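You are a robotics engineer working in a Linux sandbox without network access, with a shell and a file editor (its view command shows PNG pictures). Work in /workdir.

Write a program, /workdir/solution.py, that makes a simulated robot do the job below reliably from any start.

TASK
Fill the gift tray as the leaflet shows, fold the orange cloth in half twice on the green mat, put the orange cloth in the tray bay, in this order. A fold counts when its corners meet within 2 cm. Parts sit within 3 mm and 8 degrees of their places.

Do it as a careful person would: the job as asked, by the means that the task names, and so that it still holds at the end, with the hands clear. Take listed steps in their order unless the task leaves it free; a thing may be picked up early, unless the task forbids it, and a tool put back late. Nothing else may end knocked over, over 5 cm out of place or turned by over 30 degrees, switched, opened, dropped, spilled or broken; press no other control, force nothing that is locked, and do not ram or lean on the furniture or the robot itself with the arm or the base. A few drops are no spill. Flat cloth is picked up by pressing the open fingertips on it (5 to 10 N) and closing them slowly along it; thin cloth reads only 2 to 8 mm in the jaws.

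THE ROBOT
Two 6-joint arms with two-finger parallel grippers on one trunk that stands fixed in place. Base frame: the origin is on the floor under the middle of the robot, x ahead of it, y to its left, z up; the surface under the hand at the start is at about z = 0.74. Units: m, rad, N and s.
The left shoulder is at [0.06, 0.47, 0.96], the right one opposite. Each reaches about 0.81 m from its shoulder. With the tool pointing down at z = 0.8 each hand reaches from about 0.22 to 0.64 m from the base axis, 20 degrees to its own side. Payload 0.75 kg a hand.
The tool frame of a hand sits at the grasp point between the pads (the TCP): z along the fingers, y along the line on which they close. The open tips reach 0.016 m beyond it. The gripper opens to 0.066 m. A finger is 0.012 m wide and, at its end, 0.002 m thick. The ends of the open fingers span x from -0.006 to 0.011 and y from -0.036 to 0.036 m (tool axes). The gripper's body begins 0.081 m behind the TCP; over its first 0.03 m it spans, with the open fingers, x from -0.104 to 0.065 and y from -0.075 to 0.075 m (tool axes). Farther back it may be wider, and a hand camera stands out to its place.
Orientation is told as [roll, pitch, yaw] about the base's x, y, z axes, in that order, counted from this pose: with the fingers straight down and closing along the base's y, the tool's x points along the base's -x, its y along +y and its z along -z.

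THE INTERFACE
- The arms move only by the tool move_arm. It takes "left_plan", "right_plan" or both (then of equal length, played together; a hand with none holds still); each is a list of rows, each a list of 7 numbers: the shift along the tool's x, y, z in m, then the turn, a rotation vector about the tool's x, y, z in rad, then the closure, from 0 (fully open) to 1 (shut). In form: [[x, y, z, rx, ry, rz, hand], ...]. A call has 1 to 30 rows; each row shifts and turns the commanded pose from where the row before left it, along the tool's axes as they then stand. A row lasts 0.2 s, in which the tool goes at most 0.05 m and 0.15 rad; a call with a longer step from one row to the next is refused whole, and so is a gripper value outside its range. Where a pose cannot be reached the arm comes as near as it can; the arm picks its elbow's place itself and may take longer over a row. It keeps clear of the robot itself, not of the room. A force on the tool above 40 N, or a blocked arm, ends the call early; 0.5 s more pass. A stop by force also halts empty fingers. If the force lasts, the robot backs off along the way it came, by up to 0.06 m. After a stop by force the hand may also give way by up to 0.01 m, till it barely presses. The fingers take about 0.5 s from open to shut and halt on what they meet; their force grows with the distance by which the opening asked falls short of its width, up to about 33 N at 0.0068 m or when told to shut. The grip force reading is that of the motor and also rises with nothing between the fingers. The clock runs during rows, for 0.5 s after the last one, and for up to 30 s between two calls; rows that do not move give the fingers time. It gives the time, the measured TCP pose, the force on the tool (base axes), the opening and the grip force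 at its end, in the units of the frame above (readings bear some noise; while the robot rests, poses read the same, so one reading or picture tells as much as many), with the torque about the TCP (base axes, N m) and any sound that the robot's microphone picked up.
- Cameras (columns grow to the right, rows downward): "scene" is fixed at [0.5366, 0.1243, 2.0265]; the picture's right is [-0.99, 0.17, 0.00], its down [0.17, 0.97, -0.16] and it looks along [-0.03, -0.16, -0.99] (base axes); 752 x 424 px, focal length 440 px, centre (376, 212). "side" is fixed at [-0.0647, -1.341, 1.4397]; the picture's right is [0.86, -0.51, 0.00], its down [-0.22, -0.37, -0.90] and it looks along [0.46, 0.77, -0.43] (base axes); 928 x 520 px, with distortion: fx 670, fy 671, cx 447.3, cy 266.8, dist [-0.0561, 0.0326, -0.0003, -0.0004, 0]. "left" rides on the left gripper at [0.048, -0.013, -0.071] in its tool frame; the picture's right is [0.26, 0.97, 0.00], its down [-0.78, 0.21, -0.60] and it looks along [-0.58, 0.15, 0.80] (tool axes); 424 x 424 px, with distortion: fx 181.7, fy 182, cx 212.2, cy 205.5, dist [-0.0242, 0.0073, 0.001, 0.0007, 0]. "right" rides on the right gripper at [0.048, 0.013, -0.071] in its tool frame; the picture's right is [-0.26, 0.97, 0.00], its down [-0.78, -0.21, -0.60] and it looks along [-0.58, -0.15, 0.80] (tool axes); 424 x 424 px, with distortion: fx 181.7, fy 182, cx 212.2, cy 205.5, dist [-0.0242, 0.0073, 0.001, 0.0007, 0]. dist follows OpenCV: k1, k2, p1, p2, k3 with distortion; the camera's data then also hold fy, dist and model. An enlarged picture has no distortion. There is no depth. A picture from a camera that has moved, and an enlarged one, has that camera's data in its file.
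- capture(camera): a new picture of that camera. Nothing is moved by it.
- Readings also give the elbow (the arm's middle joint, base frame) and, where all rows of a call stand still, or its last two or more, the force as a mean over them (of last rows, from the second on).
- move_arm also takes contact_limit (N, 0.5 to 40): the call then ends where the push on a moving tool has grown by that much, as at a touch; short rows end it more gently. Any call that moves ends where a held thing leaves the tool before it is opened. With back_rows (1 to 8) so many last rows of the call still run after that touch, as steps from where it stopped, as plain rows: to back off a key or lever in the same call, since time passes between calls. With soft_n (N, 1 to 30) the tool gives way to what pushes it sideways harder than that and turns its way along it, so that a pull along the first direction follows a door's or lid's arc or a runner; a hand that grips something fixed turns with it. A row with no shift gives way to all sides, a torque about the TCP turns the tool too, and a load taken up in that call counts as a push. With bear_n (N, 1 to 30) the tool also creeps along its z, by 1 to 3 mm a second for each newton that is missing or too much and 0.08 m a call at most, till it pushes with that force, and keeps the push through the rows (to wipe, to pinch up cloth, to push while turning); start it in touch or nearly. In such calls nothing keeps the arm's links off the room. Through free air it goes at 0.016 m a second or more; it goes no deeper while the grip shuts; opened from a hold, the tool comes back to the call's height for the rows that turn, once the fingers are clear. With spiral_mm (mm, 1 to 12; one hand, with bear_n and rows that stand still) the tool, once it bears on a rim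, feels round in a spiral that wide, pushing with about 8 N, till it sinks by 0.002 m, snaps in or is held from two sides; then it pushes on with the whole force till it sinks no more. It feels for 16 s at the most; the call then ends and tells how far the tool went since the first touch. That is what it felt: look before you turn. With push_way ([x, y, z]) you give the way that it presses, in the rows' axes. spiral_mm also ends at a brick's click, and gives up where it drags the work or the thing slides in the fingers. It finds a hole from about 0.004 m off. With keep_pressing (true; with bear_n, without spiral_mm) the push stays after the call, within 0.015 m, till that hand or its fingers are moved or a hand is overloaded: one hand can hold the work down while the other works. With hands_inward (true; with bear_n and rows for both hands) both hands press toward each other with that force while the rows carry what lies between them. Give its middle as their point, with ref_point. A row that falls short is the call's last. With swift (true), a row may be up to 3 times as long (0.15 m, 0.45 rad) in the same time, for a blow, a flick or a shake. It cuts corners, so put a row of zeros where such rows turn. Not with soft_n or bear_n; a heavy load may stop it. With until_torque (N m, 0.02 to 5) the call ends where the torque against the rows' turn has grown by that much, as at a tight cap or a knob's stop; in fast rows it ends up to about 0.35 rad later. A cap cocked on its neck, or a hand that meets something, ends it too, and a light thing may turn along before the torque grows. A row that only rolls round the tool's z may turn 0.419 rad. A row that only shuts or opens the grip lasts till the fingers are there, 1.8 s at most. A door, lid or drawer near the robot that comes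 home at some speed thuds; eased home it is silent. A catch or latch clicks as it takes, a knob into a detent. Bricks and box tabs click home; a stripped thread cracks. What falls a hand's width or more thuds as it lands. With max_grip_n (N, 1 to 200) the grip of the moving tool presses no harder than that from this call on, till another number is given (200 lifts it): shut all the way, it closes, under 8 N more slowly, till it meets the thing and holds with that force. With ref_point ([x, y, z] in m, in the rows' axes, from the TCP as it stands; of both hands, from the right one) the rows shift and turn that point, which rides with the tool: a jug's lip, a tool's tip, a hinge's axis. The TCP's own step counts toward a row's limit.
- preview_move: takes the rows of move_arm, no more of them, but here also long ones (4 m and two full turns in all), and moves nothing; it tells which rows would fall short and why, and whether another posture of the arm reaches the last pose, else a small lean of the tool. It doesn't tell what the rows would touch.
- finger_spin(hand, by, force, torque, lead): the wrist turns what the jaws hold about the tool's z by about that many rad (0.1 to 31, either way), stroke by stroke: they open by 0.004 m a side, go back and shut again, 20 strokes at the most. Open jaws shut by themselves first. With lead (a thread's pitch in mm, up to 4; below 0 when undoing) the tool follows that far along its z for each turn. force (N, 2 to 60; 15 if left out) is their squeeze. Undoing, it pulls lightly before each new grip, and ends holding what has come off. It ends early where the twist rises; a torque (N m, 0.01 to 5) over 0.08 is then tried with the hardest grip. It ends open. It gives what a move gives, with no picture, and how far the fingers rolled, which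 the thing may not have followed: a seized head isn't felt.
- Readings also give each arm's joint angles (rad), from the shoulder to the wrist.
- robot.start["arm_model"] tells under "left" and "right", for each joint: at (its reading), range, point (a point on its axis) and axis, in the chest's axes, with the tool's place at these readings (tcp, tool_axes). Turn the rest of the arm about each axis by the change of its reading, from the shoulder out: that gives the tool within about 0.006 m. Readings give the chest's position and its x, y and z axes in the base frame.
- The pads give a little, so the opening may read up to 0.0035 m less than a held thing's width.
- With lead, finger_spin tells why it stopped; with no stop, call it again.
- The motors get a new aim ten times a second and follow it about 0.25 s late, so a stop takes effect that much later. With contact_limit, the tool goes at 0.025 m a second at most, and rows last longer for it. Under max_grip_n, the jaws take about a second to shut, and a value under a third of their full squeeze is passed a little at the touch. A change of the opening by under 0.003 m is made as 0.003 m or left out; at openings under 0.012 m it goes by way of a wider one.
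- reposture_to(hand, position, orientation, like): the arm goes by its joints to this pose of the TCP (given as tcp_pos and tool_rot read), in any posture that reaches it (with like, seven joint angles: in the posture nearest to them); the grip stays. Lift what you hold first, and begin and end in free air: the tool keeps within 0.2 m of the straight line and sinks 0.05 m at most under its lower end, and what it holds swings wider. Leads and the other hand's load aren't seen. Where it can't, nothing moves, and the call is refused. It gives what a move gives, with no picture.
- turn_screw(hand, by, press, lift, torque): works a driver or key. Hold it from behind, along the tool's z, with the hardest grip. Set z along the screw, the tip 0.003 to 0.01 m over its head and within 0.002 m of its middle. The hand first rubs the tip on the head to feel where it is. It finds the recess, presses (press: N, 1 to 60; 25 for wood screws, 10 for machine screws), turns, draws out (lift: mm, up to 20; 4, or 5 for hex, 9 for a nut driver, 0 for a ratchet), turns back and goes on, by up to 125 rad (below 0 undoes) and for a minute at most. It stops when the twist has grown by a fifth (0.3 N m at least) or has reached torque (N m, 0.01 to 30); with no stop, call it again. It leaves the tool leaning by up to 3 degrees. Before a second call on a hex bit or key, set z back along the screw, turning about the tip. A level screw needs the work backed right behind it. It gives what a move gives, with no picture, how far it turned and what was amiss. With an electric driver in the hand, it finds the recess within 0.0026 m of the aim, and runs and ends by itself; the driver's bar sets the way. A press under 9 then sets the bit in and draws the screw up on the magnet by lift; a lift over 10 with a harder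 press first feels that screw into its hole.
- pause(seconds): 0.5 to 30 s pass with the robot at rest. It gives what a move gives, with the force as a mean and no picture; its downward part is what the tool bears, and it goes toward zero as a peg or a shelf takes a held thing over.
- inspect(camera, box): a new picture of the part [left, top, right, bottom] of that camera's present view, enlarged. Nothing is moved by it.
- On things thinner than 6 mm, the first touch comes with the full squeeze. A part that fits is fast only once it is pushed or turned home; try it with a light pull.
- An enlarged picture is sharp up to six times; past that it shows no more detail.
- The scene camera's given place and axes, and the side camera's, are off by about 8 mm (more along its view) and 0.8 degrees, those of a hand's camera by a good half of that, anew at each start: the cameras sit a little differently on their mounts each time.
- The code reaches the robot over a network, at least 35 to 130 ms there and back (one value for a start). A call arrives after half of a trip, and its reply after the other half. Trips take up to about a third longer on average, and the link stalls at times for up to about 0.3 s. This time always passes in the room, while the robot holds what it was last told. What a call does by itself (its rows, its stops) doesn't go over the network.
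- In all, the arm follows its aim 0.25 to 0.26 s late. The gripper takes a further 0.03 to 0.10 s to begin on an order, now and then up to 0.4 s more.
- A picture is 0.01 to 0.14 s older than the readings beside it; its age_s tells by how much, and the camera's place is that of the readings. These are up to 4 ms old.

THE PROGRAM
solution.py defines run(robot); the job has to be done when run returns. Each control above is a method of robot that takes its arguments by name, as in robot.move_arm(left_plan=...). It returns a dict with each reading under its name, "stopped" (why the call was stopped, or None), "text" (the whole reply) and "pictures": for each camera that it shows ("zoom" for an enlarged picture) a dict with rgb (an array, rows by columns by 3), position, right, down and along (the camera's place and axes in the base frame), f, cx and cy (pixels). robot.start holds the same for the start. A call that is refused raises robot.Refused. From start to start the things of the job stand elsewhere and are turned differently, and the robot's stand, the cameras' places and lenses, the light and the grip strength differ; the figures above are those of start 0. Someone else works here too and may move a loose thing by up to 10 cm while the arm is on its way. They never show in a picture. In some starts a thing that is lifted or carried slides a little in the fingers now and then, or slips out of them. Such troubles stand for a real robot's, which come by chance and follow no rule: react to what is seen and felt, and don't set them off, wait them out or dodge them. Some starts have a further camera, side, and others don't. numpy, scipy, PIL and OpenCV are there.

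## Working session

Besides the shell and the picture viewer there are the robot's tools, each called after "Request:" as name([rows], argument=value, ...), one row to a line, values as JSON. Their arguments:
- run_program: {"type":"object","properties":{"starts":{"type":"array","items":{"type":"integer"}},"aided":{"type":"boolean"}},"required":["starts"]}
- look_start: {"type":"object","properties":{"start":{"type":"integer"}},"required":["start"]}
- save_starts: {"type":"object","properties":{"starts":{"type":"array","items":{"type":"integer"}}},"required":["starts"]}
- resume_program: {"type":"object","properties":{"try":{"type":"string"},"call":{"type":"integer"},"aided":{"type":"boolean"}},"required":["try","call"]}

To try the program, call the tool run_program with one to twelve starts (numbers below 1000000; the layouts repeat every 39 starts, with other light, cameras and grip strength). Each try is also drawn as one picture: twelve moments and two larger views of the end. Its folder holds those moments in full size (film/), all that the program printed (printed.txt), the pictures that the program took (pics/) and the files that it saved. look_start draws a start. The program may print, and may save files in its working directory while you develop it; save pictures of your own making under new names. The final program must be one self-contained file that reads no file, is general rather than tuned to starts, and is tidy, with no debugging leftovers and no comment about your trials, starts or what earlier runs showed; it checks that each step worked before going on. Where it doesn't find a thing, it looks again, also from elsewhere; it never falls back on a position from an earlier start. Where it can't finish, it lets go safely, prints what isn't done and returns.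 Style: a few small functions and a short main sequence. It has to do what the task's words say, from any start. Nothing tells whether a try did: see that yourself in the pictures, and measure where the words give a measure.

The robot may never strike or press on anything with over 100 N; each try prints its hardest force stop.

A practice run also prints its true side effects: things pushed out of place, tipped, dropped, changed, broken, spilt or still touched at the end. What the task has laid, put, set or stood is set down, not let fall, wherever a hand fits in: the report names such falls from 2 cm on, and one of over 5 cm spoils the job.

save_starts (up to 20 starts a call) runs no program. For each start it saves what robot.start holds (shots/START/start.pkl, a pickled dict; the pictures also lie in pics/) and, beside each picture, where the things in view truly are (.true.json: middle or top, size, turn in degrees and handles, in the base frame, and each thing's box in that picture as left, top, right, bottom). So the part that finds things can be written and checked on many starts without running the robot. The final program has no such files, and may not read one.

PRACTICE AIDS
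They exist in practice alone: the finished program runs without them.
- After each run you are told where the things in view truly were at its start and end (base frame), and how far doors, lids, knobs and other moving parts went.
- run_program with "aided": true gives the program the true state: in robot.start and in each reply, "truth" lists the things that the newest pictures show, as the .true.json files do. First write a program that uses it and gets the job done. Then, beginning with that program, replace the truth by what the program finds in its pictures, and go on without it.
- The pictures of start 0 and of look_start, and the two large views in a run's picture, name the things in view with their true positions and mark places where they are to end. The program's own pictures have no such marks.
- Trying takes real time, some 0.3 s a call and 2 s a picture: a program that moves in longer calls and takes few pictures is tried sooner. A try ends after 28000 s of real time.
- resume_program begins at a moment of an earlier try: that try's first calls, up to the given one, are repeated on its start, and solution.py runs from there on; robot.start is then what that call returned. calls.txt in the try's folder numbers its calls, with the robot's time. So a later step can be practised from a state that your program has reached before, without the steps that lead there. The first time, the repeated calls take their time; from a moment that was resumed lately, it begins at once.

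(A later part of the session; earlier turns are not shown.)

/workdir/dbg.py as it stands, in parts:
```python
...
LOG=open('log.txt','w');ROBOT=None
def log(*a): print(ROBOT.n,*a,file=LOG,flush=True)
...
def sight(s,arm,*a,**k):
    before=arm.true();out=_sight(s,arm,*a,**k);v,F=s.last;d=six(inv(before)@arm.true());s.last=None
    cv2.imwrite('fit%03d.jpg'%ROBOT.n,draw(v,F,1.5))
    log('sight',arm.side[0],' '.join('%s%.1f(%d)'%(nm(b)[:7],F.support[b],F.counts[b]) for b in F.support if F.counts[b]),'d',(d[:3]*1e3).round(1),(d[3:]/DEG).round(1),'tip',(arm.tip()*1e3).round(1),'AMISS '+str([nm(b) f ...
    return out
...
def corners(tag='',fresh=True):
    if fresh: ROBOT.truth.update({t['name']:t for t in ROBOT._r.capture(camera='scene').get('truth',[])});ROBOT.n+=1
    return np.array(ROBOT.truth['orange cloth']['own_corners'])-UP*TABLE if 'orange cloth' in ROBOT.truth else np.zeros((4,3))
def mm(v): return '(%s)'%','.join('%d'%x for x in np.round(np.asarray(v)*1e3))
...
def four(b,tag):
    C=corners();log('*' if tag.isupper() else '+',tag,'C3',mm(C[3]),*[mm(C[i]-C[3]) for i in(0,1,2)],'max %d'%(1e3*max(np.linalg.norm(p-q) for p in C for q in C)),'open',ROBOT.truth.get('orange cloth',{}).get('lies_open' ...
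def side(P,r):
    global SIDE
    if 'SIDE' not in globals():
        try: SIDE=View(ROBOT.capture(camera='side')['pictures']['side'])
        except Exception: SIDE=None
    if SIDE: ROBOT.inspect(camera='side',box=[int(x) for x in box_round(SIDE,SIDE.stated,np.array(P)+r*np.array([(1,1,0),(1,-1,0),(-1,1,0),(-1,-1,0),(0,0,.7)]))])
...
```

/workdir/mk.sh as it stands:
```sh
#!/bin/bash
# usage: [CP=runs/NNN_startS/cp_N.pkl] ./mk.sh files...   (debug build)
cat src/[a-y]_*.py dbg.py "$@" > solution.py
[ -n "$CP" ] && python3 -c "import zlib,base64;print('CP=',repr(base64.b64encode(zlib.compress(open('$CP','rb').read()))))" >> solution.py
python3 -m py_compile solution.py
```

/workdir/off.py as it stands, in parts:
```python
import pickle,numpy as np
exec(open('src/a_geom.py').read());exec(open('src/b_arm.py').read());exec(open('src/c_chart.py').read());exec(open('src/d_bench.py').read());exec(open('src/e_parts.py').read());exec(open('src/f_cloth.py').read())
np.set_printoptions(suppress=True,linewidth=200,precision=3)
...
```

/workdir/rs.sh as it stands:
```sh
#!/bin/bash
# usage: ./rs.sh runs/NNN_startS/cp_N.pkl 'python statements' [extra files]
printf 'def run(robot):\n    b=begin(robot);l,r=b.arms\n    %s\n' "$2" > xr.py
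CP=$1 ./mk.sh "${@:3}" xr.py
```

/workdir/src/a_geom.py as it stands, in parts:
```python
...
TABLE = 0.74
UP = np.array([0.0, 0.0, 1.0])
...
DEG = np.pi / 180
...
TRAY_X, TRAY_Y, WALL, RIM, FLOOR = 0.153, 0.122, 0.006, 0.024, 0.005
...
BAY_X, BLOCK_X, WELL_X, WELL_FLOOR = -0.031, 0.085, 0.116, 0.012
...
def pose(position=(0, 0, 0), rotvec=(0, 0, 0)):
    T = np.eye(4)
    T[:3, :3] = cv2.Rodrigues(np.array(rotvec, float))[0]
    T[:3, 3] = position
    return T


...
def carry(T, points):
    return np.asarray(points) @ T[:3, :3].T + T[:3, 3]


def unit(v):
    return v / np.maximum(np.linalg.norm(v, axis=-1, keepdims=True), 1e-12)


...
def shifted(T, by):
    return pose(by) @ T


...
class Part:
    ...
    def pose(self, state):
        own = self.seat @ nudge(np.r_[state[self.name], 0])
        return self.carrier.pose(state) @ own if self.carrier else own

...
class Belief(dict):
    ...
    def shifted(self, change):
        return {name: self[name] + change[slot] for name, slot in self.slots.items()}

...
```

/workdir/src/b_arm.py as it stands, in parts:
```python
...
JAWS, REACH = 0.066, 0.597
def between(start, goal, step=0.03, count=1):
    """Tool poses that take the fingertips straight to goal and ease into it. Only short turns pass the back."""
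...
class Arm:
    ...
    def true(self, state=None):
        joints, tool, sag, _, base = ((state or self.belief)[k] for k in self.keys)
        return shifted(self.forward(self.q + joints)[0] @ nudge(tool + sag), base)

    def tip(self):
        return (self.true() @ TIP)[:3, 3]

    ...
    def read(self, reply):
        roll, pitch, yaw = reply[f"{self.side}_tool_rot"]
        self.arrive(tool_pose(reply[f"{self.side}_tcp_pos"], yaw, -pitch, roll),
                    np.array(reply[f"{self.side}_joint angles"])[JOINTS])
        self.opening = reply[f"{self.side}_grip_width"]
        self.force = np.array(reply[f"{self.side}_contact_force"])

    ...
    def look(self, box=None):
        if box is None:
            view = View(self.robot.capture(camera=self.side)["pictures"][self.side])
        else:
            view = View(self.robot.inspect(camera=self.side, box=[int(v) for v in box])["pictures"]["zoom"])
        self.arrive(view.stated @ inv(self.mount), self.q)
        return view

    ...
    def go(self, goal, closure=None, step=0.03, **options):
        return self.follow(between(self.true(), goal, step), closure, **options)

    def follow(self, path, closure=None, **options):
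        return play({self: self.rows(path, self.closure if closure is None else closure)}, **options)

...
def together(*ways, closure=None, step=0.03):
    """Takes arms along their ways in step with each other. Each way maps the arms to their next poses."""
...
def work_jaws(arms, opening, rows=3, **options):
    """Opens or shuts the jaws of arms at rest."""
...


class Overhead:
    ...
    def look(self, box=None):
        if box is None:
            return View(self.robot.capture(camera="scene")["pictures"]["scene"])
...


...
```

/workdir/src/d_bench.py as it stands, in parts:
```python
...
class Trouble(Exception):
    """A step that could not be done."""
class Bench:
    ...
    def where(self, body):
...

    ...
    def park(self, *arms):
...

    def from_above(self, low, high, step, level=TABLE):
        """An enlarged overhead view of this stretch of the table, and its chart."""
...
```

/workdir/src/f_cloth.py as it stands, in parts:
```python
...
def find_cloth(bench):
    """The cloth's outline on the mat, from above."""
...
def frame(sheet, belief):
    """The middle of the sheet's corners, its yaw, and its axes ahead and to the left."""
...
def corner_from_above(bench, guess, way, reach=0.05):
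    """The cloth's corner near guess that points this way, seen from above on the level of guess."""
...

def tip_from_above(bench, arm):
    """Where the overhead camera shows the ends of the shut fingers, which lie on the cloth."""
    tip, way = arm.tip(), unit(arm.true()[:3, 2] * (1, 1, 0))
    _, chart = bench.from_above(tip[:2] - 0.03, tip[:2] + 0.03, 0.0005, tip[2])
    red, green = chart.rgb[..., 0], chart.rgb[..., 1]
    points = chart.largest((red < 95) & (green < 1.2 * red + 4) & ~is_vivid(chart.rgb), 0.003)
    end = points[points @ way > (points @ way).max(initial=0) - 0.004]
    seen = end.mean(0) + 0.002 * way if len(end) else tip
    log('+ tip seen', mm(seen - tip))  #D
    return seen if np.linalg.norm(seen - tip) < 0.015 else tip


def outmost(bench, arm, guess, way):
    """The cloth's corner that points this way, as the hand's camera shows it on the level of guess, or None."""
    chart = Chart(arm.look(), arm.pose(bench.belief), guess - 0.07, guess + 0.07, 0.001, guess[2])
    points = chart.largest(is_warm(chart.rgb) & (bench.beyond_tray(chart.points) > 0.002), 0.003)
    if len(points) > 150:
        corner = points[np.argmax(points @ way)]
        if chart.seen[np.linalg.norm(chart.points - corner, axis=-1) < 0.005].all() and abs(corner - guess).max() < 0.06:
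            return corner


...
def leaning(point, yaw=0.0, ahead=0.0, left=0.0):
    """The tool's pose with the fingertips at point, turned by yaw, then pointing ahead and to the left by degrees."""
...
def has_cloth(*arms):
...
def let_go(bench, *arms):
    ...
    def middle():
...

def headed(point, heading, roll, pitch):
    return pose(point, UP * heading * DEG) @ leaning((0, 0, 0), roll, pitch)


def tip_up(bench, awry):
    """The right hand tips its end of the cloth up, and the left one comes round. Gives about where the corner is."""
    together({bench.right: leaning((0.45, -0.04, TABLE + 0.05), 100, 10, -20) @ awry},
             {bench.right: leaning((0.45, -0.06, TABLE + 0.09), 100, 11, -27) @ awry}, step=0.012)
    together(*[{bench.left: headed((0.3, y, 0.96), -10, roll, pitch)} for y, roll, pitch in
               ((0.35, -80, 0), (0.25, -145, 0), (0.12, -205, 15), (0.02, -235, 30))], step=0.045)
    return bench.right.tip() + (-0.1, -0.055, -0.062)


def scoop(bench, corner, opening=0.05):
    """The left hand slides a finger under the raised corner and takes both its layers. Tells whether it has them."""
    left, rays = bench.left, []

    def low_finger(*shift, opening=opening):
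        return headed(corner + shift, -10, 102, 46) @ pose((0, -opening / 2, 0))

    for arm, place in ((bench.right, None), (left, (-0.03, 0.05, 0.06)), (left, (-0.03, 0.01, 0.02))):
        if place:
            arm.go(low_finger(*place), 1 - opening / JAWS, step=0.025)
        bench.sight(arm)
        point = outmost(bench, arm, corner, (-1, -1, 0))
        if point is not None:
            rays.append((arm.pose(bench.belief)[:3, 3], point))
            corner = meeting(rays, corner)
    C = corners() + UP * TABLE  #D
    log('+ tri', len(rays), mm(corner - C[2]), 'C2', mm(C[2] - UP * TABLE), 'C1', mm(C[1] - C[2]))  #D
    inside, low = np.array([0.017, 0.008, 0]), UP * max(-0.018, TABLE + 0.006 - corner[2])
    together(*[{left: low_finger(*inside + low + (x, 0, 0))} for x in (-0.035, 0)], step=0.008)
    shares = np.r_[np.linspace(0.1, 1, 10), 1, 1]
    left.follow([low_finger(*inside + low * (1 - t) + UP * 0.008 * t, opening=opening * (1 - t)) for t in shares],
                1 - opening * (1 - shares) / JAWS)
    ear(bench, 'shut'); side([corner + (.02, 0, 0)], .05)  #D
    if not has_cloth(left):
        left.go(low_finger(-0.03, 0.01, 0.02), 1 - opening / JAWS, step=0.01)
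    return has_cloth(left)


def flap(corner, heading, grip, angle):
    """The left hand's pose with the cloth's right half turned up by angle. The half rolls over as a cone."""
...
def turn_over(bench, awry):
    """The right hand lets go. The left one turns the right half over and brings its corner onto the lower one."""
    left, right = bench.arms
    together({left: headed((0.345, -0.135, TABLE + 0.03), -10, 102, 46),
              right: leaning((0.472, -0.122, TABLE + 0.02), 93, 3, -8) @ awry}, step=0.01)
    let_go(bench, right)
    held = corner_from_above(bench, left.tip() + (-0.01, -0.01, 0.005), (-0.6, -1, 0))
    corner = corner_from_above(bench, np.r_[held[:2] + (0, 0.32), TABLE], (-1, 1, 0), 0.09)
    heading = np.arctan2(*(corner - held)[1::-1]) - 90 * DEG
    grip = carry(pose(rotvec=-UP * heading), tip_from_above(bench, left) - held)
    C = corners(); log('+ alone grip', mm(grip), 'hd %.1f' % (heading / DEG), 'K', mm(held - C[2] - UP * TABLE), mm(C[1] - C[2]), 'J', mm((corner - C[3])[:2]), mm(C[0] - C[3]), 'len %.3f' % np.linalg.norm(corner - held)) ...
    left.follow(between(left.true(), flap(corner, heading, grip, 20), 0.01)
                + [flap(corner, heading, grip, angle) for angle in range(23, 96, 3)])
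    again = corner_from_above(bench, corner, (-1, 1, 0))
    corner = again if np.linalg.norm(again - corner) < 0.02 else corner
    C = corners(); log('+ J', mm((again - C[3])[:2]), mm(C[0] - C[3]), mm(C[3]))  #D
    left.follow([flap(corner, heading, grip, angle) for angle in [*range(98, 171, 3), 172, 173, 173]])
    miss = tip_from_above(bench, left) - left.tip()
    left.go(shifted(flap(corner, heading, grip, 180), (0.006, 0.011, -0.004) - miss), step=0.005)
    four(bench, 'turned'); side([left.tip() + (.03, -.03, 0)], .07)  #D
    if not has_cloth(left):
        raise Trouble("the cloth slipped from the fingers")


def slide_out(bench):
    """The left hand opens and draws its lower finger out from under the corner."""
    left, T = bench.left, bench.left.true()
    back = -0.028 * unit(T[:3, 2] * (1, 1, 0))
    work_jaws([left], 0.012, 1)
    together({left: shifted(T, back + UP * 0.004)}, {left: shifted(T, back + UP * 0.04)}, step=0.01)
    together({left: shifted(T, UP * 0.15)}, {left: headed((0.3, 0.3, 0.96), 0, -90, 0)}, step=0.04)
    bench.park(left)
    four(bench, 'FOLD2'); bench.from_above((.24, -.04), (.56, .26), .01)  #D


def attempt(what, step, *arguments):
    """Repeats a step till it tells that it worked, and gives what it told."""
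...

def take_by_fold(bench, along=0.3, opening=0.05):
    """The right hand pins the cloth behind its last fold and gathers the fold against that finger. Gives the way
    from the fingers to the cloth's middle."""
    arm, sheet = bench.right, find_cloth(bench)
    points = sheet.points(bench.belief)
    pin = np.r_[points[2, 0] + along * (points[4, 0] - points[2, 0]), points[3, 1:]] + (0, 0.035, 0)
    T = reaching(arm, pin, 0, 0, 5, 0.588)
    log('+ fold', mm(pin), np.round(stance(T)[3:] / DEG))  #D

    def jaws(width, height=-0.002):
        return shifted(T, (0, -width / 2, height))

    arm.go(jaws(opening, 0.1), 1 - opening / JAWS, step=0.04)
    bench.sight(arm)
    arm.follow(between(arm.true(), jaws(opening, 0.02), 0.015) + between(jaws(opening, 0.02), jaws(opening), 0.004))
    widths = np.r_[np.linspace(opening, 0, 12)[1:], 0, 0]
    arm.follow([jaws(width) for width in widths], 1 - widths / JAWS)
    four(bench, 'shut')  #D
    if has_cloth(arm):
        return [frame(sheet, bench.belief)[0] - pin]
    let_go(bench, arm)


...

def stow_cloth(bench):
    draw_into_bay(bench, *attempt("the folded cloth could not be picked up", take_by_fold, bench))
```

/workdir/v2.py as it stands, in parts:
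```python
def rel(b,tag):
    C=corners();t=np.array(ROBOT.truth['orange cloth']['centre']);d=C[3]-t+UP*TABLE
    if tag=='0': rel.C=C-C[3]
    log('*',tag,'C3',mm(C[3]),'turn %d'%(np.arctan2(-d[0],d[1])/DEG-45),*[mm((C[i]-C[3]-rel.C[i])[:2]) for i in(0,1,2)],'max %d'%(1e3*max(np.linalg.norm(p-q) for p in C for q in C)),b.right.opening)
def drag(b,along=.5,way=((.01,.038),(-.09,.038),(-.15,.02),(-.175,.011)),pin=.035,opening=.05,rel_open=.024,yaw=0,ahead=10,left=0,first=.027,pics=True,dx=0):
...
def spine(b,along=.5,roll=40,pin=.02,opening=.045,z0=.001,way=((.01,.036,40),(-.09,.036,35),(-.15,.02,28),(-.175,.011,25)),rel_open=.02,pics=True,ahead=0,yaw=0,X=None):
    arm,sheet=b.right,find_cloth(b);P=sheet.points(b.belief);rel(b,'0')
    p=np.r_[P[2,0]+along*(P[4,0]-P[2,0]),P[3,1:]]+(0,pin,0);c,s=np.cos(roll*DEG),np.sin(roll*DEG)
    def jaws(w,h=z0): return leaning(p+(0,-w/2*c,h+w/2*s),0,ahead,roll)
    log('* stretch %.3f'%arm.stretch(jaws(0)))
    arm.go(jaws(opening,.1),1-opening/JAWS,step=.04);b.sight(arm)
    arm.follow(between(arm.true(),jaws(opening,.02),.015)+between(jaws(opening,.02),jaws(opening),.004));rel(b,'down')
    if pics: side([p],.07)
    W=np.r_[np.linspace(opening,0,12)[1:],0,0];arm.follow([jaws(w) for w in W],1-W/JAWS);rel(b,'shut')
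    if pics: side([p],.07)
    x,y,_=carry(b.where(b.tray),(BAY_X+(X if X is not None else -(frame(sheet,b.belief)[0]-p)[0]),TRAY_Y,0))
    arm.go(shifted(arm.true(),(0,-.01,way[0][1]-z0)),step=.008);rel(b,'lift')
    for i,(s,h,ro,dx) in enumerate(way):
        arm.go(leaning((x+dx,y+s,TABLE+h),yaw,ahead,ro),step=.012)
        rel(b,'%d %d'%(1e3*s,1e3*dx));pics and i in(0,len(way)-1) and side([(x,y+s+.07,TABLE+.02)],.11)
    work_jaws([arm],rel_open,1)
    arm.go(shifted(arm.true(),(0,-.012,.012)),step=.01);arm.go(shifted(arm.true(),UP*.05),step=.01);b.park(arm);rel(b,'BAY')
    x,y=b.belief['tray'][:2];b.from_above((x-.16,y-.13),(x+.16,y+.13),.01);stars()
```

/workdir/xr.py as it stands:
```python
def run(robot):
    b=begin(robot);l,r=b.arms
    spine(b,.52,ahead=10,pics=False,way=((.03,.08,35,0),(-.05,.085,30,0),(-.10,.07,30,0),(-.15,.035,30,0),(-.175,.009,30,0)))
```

```bash
cd /workdir; cp src/f_cloth.py old/f_cloth_153.py; python3 - <<'E'
import re
s=open('src/f_cloth.py').read()
a=s.index('def tip_from_above');b=s.index('def outmost');s=s[:a]+s[b:]
s=s.replace('''    together({bench.right: leaning((0.45, -0.04, TABLE + 0.05), 100, 10, -20) @ awry},
             {bench.right: leaning((0.45, -0.06, TABLE + 0.09), 100, 11, -27) @ awry}, step=0.012)
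''','''    together(*[{bench.right: leaning((0.45, y, TABLE + height), *angles) @ awry} for y, height, *angles in
               ((-0.04, 0.045, 118, 13, -20), (-0.055, 0.07, 125, 15, -25), (-0.06, 0.09, 125, 16, -27))], step=0.012)
''').replace('(-0.1, -0.055, -0.062)','(-0.105, -0.045, -0.055)').replace('max(-0.018, TABLE','max(-0.021, TABLE')
a=s.index('    held = corner_from_above(bench, left.tip()');b=s.index('    if not has_cloth(left):\n        raise Trouble("the cloth slipped from the fingers")\n\n\ndef slide_out')
s=s[:a]+'''    corner = corner_from_above(bench, np.r_[left.tip()[:2] + (-0.01, 0.31), TABLE], (-1, 1, 0), 0.09)
    heading, grip = np.arctan2(*(corner - left.tip() + GRIP)[1::-1]) - 90 * DEG, GRIP
    C = corners(); log('+ alone hd %.1f' % (heading / DEG), 'K-tip', mm(C[1] + UP * TABLE - left.tip()), mm(C[2] + UP * TABLE - left.tip()), 'J', mm((corner - C[3])[:2]), mm(C[0] - C[3]))  #D
    left.look()  #D
    left.follow(between(left.true(), flap(corner, heading, grip, 20), 0.01)
                + [flap(corner, heading, grip, angle) for angle in range(23, 120, 3)])
    for a, b in ((122, 140), (143, 158), (161, 173)):  #D
        left.follow([flap(corner, heading, grip, angle) for angle in [*range(a, b + 1, 3), b]]); left.look()  #D
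    left.go(shifted(flap(corner, heading, grip, 180), (0.006, 0.011, -0.004)), step=0.005)
    left.look()  #D
    four(bench, 'turned'); side([left.tip() + (.03, -.03, 0)], .07)  #D
'''+s[b:]
s=s.replace('def headed(','GRIP = np.array([0.005, 0.016, 0])\n\n\ndef headed(')
s=s.replace('''    back = -0.028 * unit(T[:3, 2] * (1, 1, 0))
    work_jaws([left], 0.012, 1)
    together({left: shifted(T, back + UP * 0.004)}, {left: shifted(T, back + UP * 0.04)}, step=0.01)
''','''    way, tip = unit(T[:3, 2] * (1, 1, 0)), left.tip()
    T = pose(tip - 0.028 * way, 10 * DEG * np.cross(UP, way)) @ pose(-tip) @ T
    work_jaws([left], 0.012, 1)
    together({left: shifted(T, UP * 0.004)}, {left: shifted(T, UP * 0.04)}, step=0.01)
''')
a=s.index('def take_by_fold');b=s.index('def stow_cloth')
s=s[:a]+'''def take_by_fold(bench, opening=0.045, roll=40):
    """The right hand takes the folded cloth round its last fold. Gives the way from the fingers to the cloth's middle."""
    arm, sheet = bench.right, find_cloth(bench)
    points = sheet.points(bench.belief)
    pin = np.r_[(points[2, 0] + points[4, 0]) / 2, points[3, 1:]] + (0, 0.02, 0.001)

    def jaws(width, height=0.0):
        return leaning(pin + width / 2 * np.array([0, -np.cos(roll * DEG), np.sin(roll * DEG)]) + UP * height, 0, 0, roll)

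    arm.go(jaws(opening, 0.1), 1 - opening / JAWS, step=0.04)
    bench.sight(arm)
    arm.follow(between(arm.true(), jaws(opening, 0.02), 0.015) + between(jaws(opening, 0.02), jaws(opening), 0.004))
    widths = np.r_[np.linspace(opening, 0, 12)[1:], 0, 0]
    arm.follow([jaws(width) for width in widths], 1 - widths / JAWS)
    four(bench, 'shut')  #D
    if has_cloth(arm):
        return [frame(sheet, bench.belief)[0] - pin]
    let_go(bench, arm)


def draw_into_bay(bench, middle):
    """Draws the folded cloth over the tray's rim, its corners trailing, and lets go of it in the bay."""
    arm = bench.right
    rim = carry(bench.where(bench.tray), (BAY_X - middle[0], TRAY_Y, 0))
    way = [(0.03, 0.08, 35), (-0.05, 0.085, 30), (-0.1, 0.07, 30), (-0.15, 0.035, 30), (-0.175, 0.009, 30)]
    arm.go(shifted(arm.true(), (0, -0.01, 0.079)), step=0.008)
    together(*[{arm: leaning(rim + (0, y, height), 0, 10, roll)} for y, height, roll in way], step=0.012)
    four(bench, 'drag')  #D
    work_jaws([arm], 0.02, 1)
    together({arm: shifted(arm.true(), (0, -0.012, 0.012))}, {arm: shifted(arm.true(), (0, -0.012, 0.06))}, step=0.01)
    bench.park(arm)
    four(bench, 'BAY'); x, y = bench.belief['tray'][:2]; bench.from_above((x - .16, y - .13), (x + .16, y + .13), .01)  #D


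'''+s[b:]
open('src/f_cloth.py','w').write(s)
E
grep -n "class Tray" -A22 src/a_geom.py | head -40
cat > w1.py <<'E'
def rest(b):
    try:
        attempt("scoop", scoop, b, tip_up(b, b.awry));turn_over(b, b.awry);slide_out(b);stow_cloth(b)
    except Trouble as e: print(e)
    LOG.flush();print(''.join(l[:150].rstrip()+'\n' for l in open('log.txt') if l.split()[1][0] in '*+SW'),end='')
E
./rs.sh runs/145_start30/cp_201.pkl 'rest(b)' w1.py
```

```text
204:class Tray:
205-    keys = ["tray"]
206-
207-    def pose(self, state):
208-        x, y, yaw = state["tray"]
209-        return pose((x, y, TABLE), UP * yaw)
210-
211-    def edges(self, eye):
212-        rows = [chain(circle(r, RIM) + (WELL_X, y, 0), HOLLOW) for y, r in WELLS.values()]
213-        for out in np.array([(1.0, 0, 0), (0, 1, 0), (-1, 0, 0), (0, -1, 0)]):
214-            along = np.cross(UP, out)
215-            half, length = abs(out) @ (TRAY_X, TRAY_Y, 0), abs(along) @ (TRAY_X, TRAY_Y, 0)
216-            line = np.linspace(-1, 1, 31)[:, None] * along * (length - 0.012)
217-            outer, inner = line + out * half, line[::-1] + out * (half - WALL)
218-            outer[:, 2] = RIM if eye @ out < half else 0
219-            inner[:, 2] = np.where((eye @ out > half - WALL) | (inner[:, 0] > BLOCK_X), RIM, FLOOR)
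220-            rows += [chain(outer, WARM), chain(inner, PALE)]
221-        rows = np.vstack(rows)
222-        low = (rows[:, 2] == FLOOR) | (rows[:, 5] == FLOOR)
223-        crossing = ray_points(eye, rows[:, :3], 2, np.array([RIM]))[0][:, 0]
224-        in_bay = (abs(crossing[:, :2] - (BAY_X, 0)) < TRAY_Y - WALL).all(1)
225-        return rows[~low | (in_bay & (rows[:, 2] == rows[:, 5]))]
226-
```

Request:
resume_program(try="runs/145_start30", call=201, aided=true)

```text
start 30: the program ran to its end; ended at 395 s after 56 calls; force stops 0; side effects: none; picture: runs/153_start30/film.png
truly, at the start (base frame, m): incense stand middle [0.526, -0.207, 0.757], turned -169.0 degrees; blue powder jar middle [0.605, -0.418, 0.765], turned 145.0 degrees; brass bell middle [0.572, -0.301, 0.779], turned 139.0 degrees; green powder jar middle [0.358, -0.265, 0.765], turned -14.0 degrees; brass candlestick middle [0.279, -0.298, 0.763], turned -128.0 degrees; white candle middle [0.461, -0.225, 0.765], turned -2.0 degrees; stubby incense stick middle [0.427, -0.302, 0.758], turned 3.0 degrees; orange cloth middle [0.439, 0.009, 0.742], its own corners [[0.257, 0.16, 0.74], [0.282, -0.168, 0.74], [0.621, -0.144, 0.74], [0.596, 0.185, 0.74]], 100% lying open; green mat top [0.547, -0.18, 0.74], turned -90.0 degrees; tray bay top [0.365, -0.485, 0.745], turned -90.0 degrees; red-lined gift tray middle [0.396, -0.485, 0.752], turned -90.0 degrees; leaflet middle [0.768, -0.468, 0.873], turned -82.0 degrees
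truly, at the end (base frame, m): incense stand middle [0.513, -0.391, 0.769], turned -169.0 degrees; blue powder jar middle [0.512, -0.433, 0.777], turned 145.0 degrees; brass bell middle [0.512, -0.482, 0.791], turned 139.0 degrees; green powder jar middle [0.512, -0.531, 0.777], turned -14.0 degrees; brass candlestick middle [0.512, -0.578, 0.775], turned -128.0 degrees; white candle middle [0.513, -0.577, 0.807], turned -2.0 degrees; stubby incense stick middle [0.513, -0.39, 0.792], turned 7.0 degrees; orange cloth middle [0.378, -0.488, 0.749], its own corners [[0.307, -0.413, 0.746], [0.317, -0.398, 0.745], [0.322, -0.393, 0.746], [0.307, -0.42, 0.745]], 20% lying open; green mat top [0.547, -0.18, 0.74], turned -90.0 degrees; tray bay top [0.365, -0.485, 0.745], turned -90.0 degrees; floor fan vanes middle [0.447, 0.684, 0.99], turned to 0.0 degrees (shut 0.0, open 180.0); red-lined gift tray middle [0.396, -0.485, 0.752], turned -90.0 degrees; gold parcel middle [0.337, -0.875, 0.757], turned -85.0 degrees; wick packet middle [0.447, -0.875, 0.755], turned -93.0 degrees
truly, parts that move: floor fan vanes turns from 0 (shut) to 180 (open) degrees: 0 at the start, 0 to 0 on the way, 0 at the end; teal box lid flap turns from 90 (shut) to 0 (open) degrees: 0 at the start, 0 to 0 on the way, 0 at the end
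209 WRIST left 55 0.557 [  77.   56.   58.  -52.   58. -166.]
213 + tri 3 (-8,2,-5) C2 (361,-117,38) C1 (-7,3,-4)
213 WRIST left 54 0.573 [  72.   64.   49.  -52.   54. -169.]
214 WRIST left 54 0.572 [  74.   62.   51.  -52.   56. -168.]
216 + shut tip (369,-106,40) C1 (-9,-6,12) C2 (-2,-14,5) C3 (334,207) C0 (-7,-4,1) [0.0015, 0.0015]
218 WRIST left 56 0.591 [  77.   70.   37.  -49.   62. -171.]
223 + alone hd 2.4 K-tip (-15,-9,10) (-8,-17,3) J (-5,-2) (-8,-2,1)
235 + turned C3 (333,170,0) (-3,1,1) (-1,9,22) (7,22,14) max 27 open 0.22 w [0.0015, 0.0195]
241 * FOLD2 C3 (333,169,0) (-3,2,1) (-11,9,0) (-1,19,1) max 19 open 0.22 w [0.0117, 0.0195]
248 + shut C3 (334,165,0) (-5,2,1) (-14,8,0) (-6,17,1) max 18 open 0.21 w [0.0117, 0.0024]
252 + drag C3 (310,-419,5) (0,7,1) (9,22,0) (11,26,0) max 28 open 0.2 w [0.0117, 0.0024]
256 * BAY C3 (307,-420,5) (0,7,1) (10,22,0) (15,27,1) max 30 open 0.2 w [0.0117, 0.0204]
```

```bash
cd /workdir; cat sp.py; ls runs/$(ls runs | tail -1)/pics | tr '\n' ' '
```

```text
import sys
from tools_sheet import *
run=sys.argv[1];h=int(sys.argv[2]);cols=int(sys.argv[3]);pat=sys.argv[4];sel=sys.argv[5] if len(sys.argv)>5 else ':'
if run=='-': run=sorted(glob.glob('runs/*'))[-1][5:8]
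fs=[]
for d in sorted(glob.glob(f'runs/{run}*')):
    z=sorted(f for p in pat.split('+') for f in glob.glob(d+f'/pics/*{p}.png')+glob.glob(d+f'/{p}*.png'))
    fs+=[z[i] for i in eval(sel) if -len(z)<=i<len(z)] if ',' in sel else eval('z[%s]'%sel)
ims=[]
for f in fs:
    i=cv2.imread(f);k=min(h/i.shape[0],1.45*h/i.shape[1]);ims.append(cv2.resize(i,None,fx=k,fy=k,interpolation=cv2.INTER_AREA))
sheet(ims,cols,'tmp/a.png',1,labels=[f[14:].replace('/pics','').replace('.png','') for f in fs]);print(len(fs))
234_scene.json 234_scene.png 238_right.json 238_right.png 239_right.json 239_right.png 241_left.json 241_left.png 243_left.json 243_left.png 245_left.json 245_left.png 246_left.json 246_left.png 247_scene.json 247_scene.png 250_scene.json 250_scene.png 251_side.json 251_side.png 252_zoom.json 252_zoom.png 256_zoom.json 256_zoom.png 257_scene.json 257_scene.png 258_left.json 258_left.png 262_left.json 262_left.png 264_left.json 264_left.png 266_left.json 266_left.png 268_left.json 268_left.png 269_scene.json 269_scene.png 270_zoom.json 270_zoom.png 275_scene.json 275_scene.png 276_zoom.json 276_zoom.png 277_zoom.json 277_zoom.png 279_right.json 279_right.png 282_scene.json 282_scene.png 286_scene.json 286_scene.png 290_scene.json 290_scene.png 291_zoom.json 291_zoom.png 
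```

```bash
cd /workdir; python3 sp.py - 400 4 left+zoom '[4,6,7,8,9,10,11,12]'
```

```text
8
```

View /workdir/tmp/a.png

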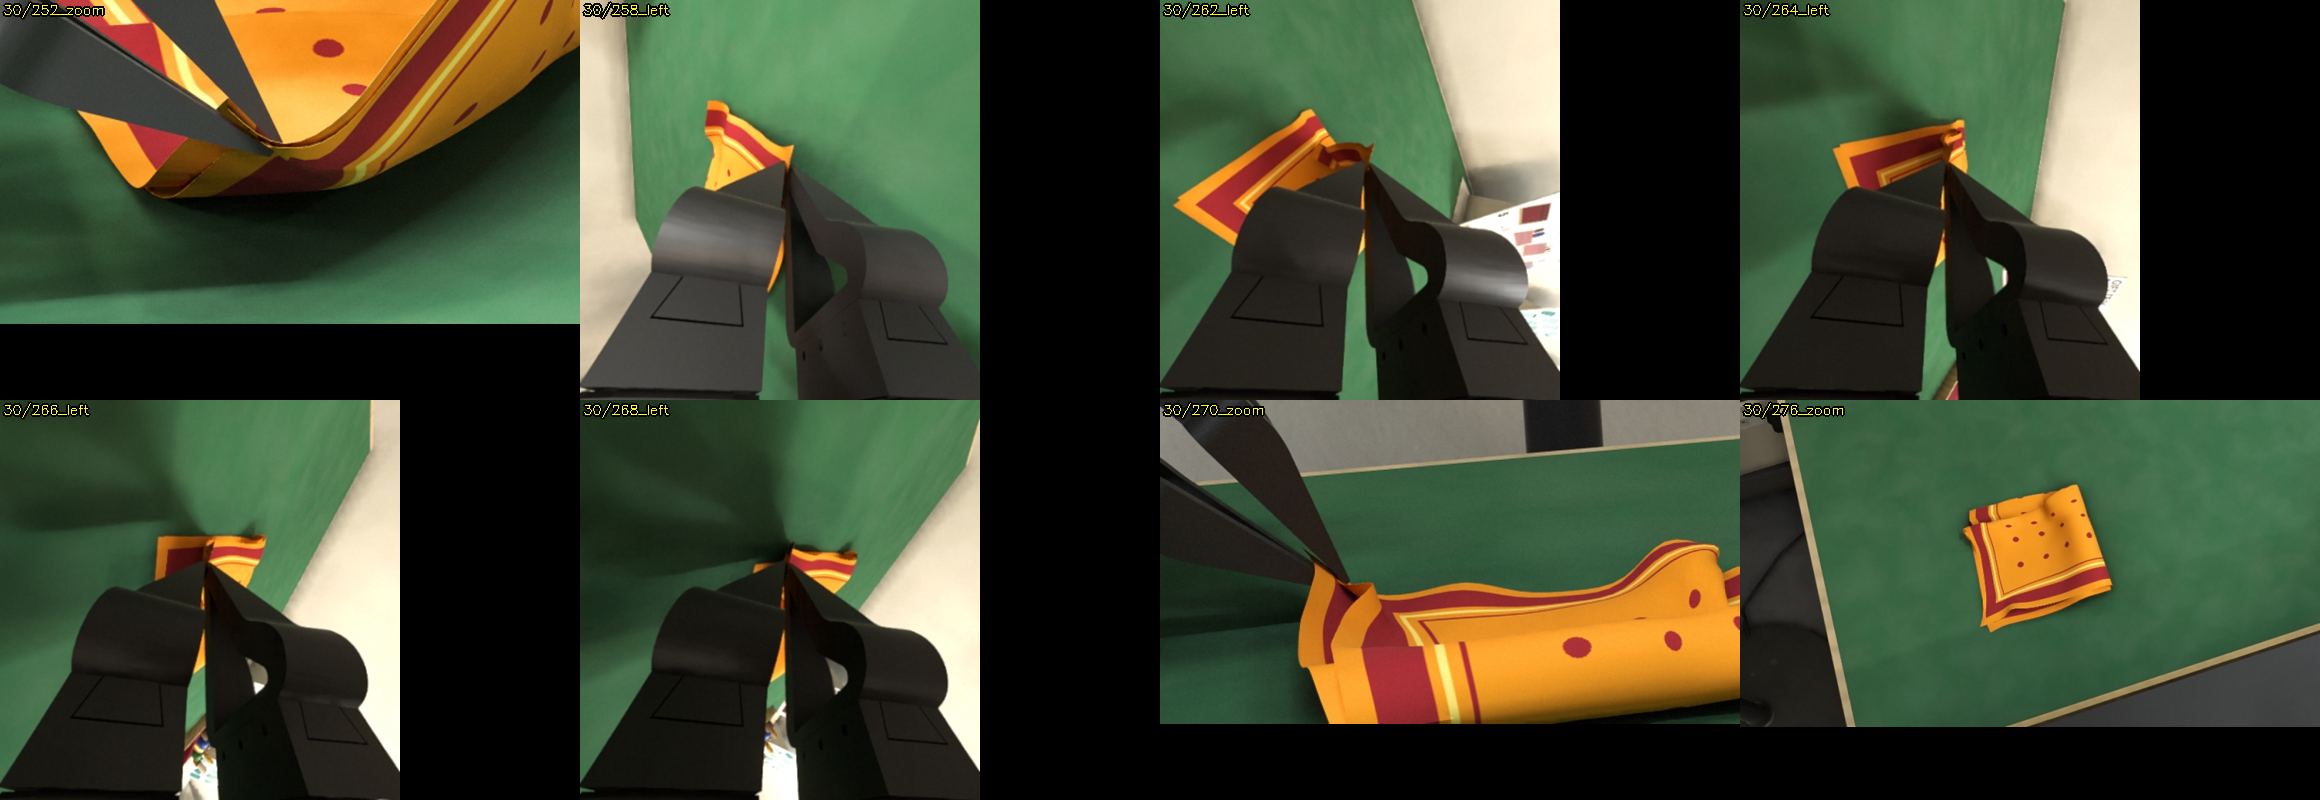

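```bash
cd /workdir; python3 - <<'E'
import cv2,glob,numpy as np
d='runs/153_start30'
ims=[cv2.imread(d+'/pics/%s.png'%n) for n in('277_zoom','279_right','291_zoom')]
ims=[cv2.resize(i,None,fx=380/i.shape[0],fy=380/i.shape[0],interpolation=cv2.INTER_AREA) for i in ims]
cv2.imwrite('tmp/a.png',np.hstack(ims))
E
ls runs/153_start30/film | tr '\n' ' '; tail -18 runs/153_start30/calls.txt | cut -c1-100
```

```text
00_0s.png 01_30s.png 02_54s.png 03_84s.png 04_111s.png 05_144s.png 06_175s.png 07_222s.png 08_277s.png 09_319s.png 10_362s.png 11_395s.png 240 361.9 s move_arm
241 362.0 s capture
242 362.1 s inspect
243 362.3 s inspect
244 366.8 s move_arm
245 366.9 s capture
246 370.1 s move_arm
247 373.4 s move_arm
248 373.5 s capture
249 376.2 s move_arm
250 382.9 s move_arm
251 388.1 s move_arm
252 388.2 s capture
253 389.7 s move_arm
254 391.8 s move_arm
255 394.9 s move_arm
256 395.1 s capture
257 395.2 s inspect
```

View /workdir/tmp/a.png

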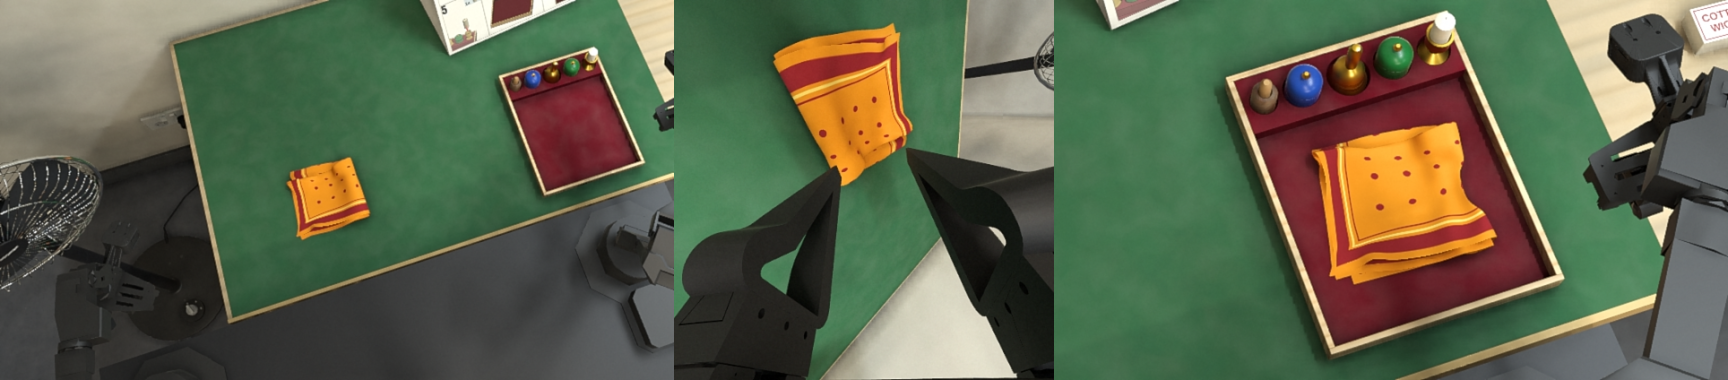

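```bash
cd /workdir; W='((.03,.08,35,0),(-.05,.085,30,0),(-.10,.07,30,0),(-.15,.035,30,0),(-.175,.009,30,0))'; sed -i 's/pics and i in(0,len(way)-1) and side(\[(x,y+s+.07,TABLE+.02)\],.11)/pics and side([(x,y+s+.07,TABLE+.03)],.11)/; s/    if pics: side(\[p\],.07)/    pass/' v2.py; sed -i "s/rel(b,'lift')/rel(b,'lift');pics and side([p+(0,.06,.03)],.11)/" v2.py; ./rs.sh runs/145_start30/cp_239.pkl "spine(b,.5,ahead=10,way=$W)" v2.py
```

```text
(no output)
```

Request:
resume_program(try="runs/145_start30", call=239, aided=true)

```text
start 30: the program ran to its end; ended at 398 s after 34 calls; force stops 0; side effects: none; picture: runs/154_start30/film.png
truly, at the start (base frame, m): incense stand middle [0.526, -0.207, 0.757], turned -169.0 degrees; blue powder jar middle [0.605, -0.418, 0.765], turned 145.0 degrees; brass bell middle [0.572, -0.301, 0.779], turned 139.0 degrees; green powder jar middle [0.358, -0.265, 0.765], turned -14.0 degrees; brass candlestick middle [0.279, -0.298, 0.763], turned -128.0 degrees; white candle middle [0.461, -0.225, 0.765], turned -2.0 degrees; stubby incense stick middle [0.427, -0.302, 0.758], turned 3.0 degrees; orange cloth middle [0.439, 0.009, 0.742], its own corners [[0.257, 0.16, 0.74], [0.282, -0.168, 0.74], [0.621, -0.144, 0.74], [0.596, 0.185, 0.74]], 100% lying open; green mat top [0.547, -0.18, 0.74], turned -90.0 degrees; tray bay top [0.365, -0.485, 0.745], turned -90.0 degrees; red-lined gift tray middle [0.396, -0.485, 0.752], turned -90.0 degrees; leaflet middle [0.768, -0.468, 0.873], turned -82.0 degrees
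truly, at the end (base frame, m): incense stand middle [0.513, -0.391, 0.769], turned -169.0 degrees; blue powder jar middle [0.512, -0.433, 0.777], turned 145.0 degrees; brass bell middle [0.512, -0.482, 0.791], turned 139.0 degrees; green powder jar middle [0.512, -0.531, 0.777], turned -14.0 degrees; brass candlestick middle [0.513, -0.578, 0.775], turned -128.0 degrees; white candle middle [0.513, -0.577, 0.807], turned -2.0 degrees; stubby incense stick middle [0.513, -0.39, 0.792], turned 7.0 degrees; orange cloth middle [0.365, -0.478, 0.751], its own corners [[0.288, -0.415, 0.746], [0.3, -0.393, 0.745], [0.3, -0.39, 0.746], [0.291, -0.417, 0.745]], 20% lying open; green mat top [0.547, -0.18, 0.74], turned -90.0 degrees; tray bay top [0.365, -0.485, 0.745], turned -90.0 degrees; floor fan vanes middle [0.447, 0.684, 0.99], turned to 0.0 degrees (shut 0.0, open 180.0); red-lined gift tray middle [0.396, -0.485, 0.752], turned -90.0 degrees; gold parcel middle [0.337, -0.875, 0.757], turned -85.0 degrees; wick packet middle [0.447, -0.875, 0.755], turned -93.0 degrees
truly, parts that move: floor fan vanes turns from 0 (shut) to 180 (open) degrees: 0 at the start, 0 to 0 on the way, 0 at the end; teal box lid flap turns from 90 (shut) to 0 (open) degrees: 0 at the start, 0 to 0 on the way, 0 at the end
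241 * 0 C3 (332,165,0) turn 1 (0,0) (0,0) (0,0) max 25 0.0195
241 * stretch 0.483
245 * down C3 (332,165,0) turn 1 (0,0) (0,0) (0,0) max 25 0.0447
247 * shut C3 (334,162,0) turn 0 (0,2) (0,0) (-4,0) max 23 0.0021
249 * lift C3 (329,127,0) turn 7 (1,2) (6,4) (4,7) max 30 0.0021
254 * 30 0 C3 (294,-252,0) turn 16 (3,5) (15,13) (11,16) max 40 0.0021
257 * -50 0 C3 (288,-329,0) turn 16 (7,6) (16,11) (10,12) max 36 0.0021
260 * -100 0 C3 (286,-360,24) turn 11 (5,4) (16,6) (11,11) max 36 0.0021
263 * -150 0 C3 (287,-401,5) turn 8 (4,4) (15,10) (8,9) max 33 0.0021
266 * -175 0 C3 (293,-415,5) turn 3 (4,3) (18,6) (11,4) max 30 0.0021
272 * BAY C3 (291,-417,5) turn 5 (2,2) (14,6) (5,5) max 28 0.0201
```

```bash
cd /workdir; python3 sp.py - 300 4 zoom '1:'
```

```text
8
```

View /workdir/tmp/a.png

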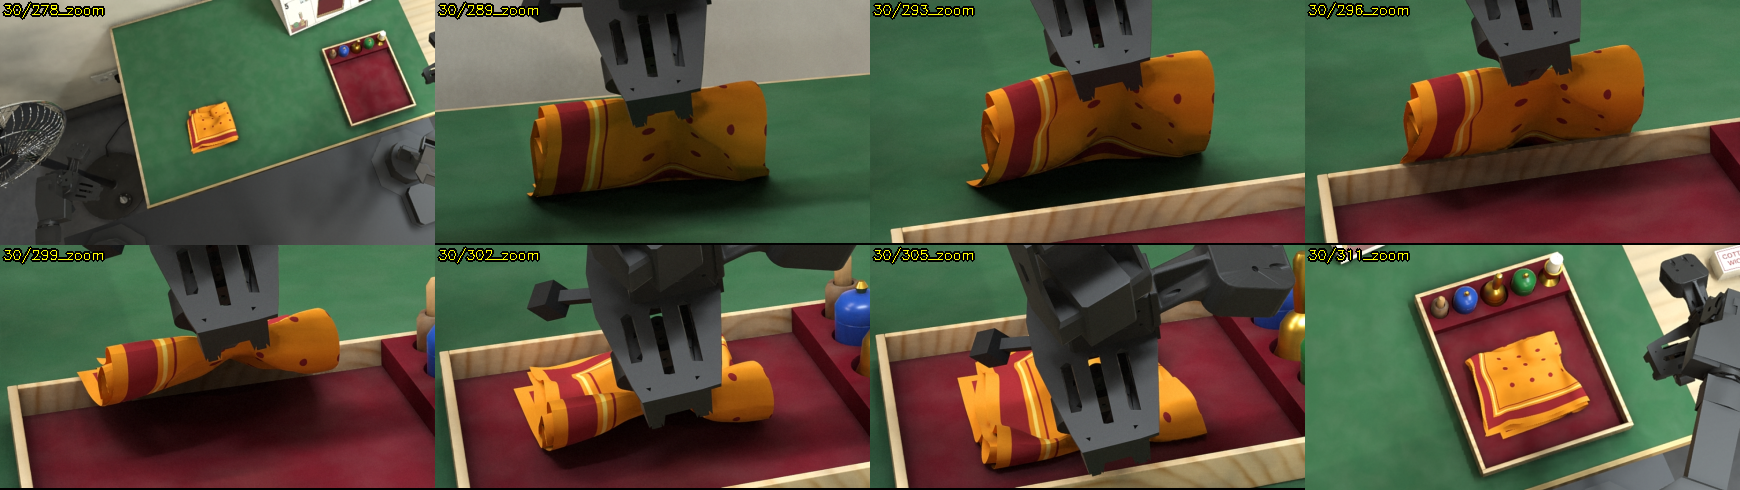

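```bash
cd /workdir; W='((.03,.07,35,0),(-.1,.07,30,0),(-.15,.03,30,0),(-.16,.012,40,-.02),(-.14,.012,40,-.045),(-.12,.012,40,-.06),(-.105,.012,40,-.07),(-.14,.009,35,-.04))'; sed -i 's/pics and side(\[(x,y+s+.07,TABLE+.03)\],.11)/pics and i>2 and side([(x-.03,y-.08,TABLE+.02)],.1)/; s/;pics and side(\[p+(0,.06,.03)\],.11)//' v2.py; sed -i "s/\*\[mm((C\[i\]-C\[3\]-rel.C\[i\])\[:2\]) for i in(0,1,2)\]/*[mm(C[i]-C[3]) for i in(0,1,2)]/" v2.py; ./rs.sh runs/145_start30/cp_239.pkl "spine(b,.5,ahead=10,way=$W)" v2.py
```

```text
(no output)
```

Request:
resume_program(try="runs/145_start30", call=239, aided=true)

```text
start 30: the program ran to its end; ended at 403 s after 39 calls; force stops 0; side effects: none; picture: runs/155_start30/film.png
truly, at the start (base frame, m): incense stand middle [0.526, -0.207, 0.757], turned -169.0 degrees; blue powder jar middle [0.605, -0.418, 0.765], turned 145.0 degrees; brass bell middle [0.572, -0.301, 0.779], turned 139.0 degrees; green powder jar middle [0.358, -0.265, 0.765], turned -14.0 degrees; brass candlestick middle [0.279, -0.298, 0.763], turned -128.0 degrees; white candle middle [0.461, -0.225, 0.765], turned -2.0 degrees; stubby incense stick middle [0.427, -0.302, 0.758], turned 3.0 degrees; orange cloth middle [0.439, 0.009, 0.742], its own corners [[0.257, 0.16, 0.74], [0.282, -0.168, 0.74], [0.621, -0.144, 0.74], [0.596, 0.185, 0.74]], 100% lying open; green mat top [0.547, -0.18, 0.74], turned -90.0 degrees; tray bay top [0.365, -0.485, 0.745], turned -90.0 degrees; red-lined gift tray middle [0.396, -0.485, 0.752], turned -90.0 degrees; leaflet middle [0.768, -0.468, 0.873], turned -82.0 degrees
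truly, at the end (base frame, m): incense stand middle [0.513, -0.391, 0.769], turned -169.0 degrees; blue powder jar middle [0.512, -0.433, 0.777], turned 145.0 degrees; brass bell middle [0.512, -0.482, 0.791], turned 139.0 degrees; green powder jar middle [0.512, -0.531, 0.777], turned -14.0 degrees; brass candlestick middle [0.513, -0.578, 0.775], turned -128.0 degrees; white candle middle [0.513, -0.577, 0.807], turned -2.0 degrees; stubby incense stick middle [0.513, -0.39, 0.792], turned 7.0 degrees; orange cloth middle [0.333, -0.462, 0.751], its own corners [[0.273, -0.393, 0.745], [0.282, -0.38, 0.745], [0.285, -0.377, 0.759], [0.284, -0.399, 0.745]], 17% lying open; green mat top [0.547, -0.18, 0.74], turned -90.0 degrees; tray bay top [0.365, -0.485, 0.745], turned -90.0 degrees; floor fan vanes middle [0.447, 0.684, 0.99], turned to 0.0 degrees (shut 0.0, open 180.0); red-lined gift tray middle [0.396, -0.485, 0.752], turned -90.0 degrees; gold parcel middle [0.337, -0.875, 0.757], turned -85.0 degrees; wick packet middle [0.447, -0.875, 0.755], turned -93.0 degrees
truly, parts that move: floor fan vanes turns from 0 (shut) to 180 (open) degrees: 0 at the start, 0 to 0 on the way, 0 at the end
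241 * 0 C3 (332,165,0) turn 1 (-5,0,1) (-5,18,0) (4,22,9) max 25 0.0195
241 * stretch 0.483
245 * down C3 (332,165,0) turn 1 (-5,0,1) (-5,18,0) (4,22,9) max 25 0.0447
247 * shut C3 (333,161,0) turn 1 (-6,2,1) (-5,19,0) (-1,21,9) max 22 0.0021
249 * lift C3 (330,133,0) turn 6 (-4,5,0) (0,24,0) (6,29,2) max 29 0.0021
252 * 30 0 C3 (291,-242,0) turn 13 (-2,6,0) (9,30,0) (15,38,5) max 41 0.0021
254 * -100 0 C3 (288,-359,24) turn 11 (-2,4,0) (8,27,-7) (12,32,2) max 34 0.0021
256 * -150 0 C3 (289,-400,5) turn 7 (-2,4,1) (5,25,0) (8,27,10) max 29 0.0021
258 * -160 -20 C3 (286,-400,5) turn 0 (-6,6,1) (2,26,0) (3,25,12) max 27 0.0021
262 * -140 -45 C3 (285,-393,5) turn -6 (-7,17,0) (2,24,2) (4,24,15) max 28 0.0021
265 * -120 -60 C3 (284,-389,5) turn -10 (-7,20,2) (3,20,0) (4,20,18) max 27 0.0021
268 * -105 -70 C3 (285,-384,5) turn -15 (-9,15,1) (2,15,0) (2,15,18) max 23 0.0021
271 * -140 -40 C3 (285,-398,5) turn -8 (-12,3,0) (-4,17,0) (-2,14,20) max 24 0.0021
277 * BAY C3 (284,-399,5) turn -7 (-11,6,0) (-2,19,0) (1,22,14) max 26 0.0201
```

```bash
cd /workdir; python3 sp.py - 300 3 zoom '2:'
```

```text
6
```

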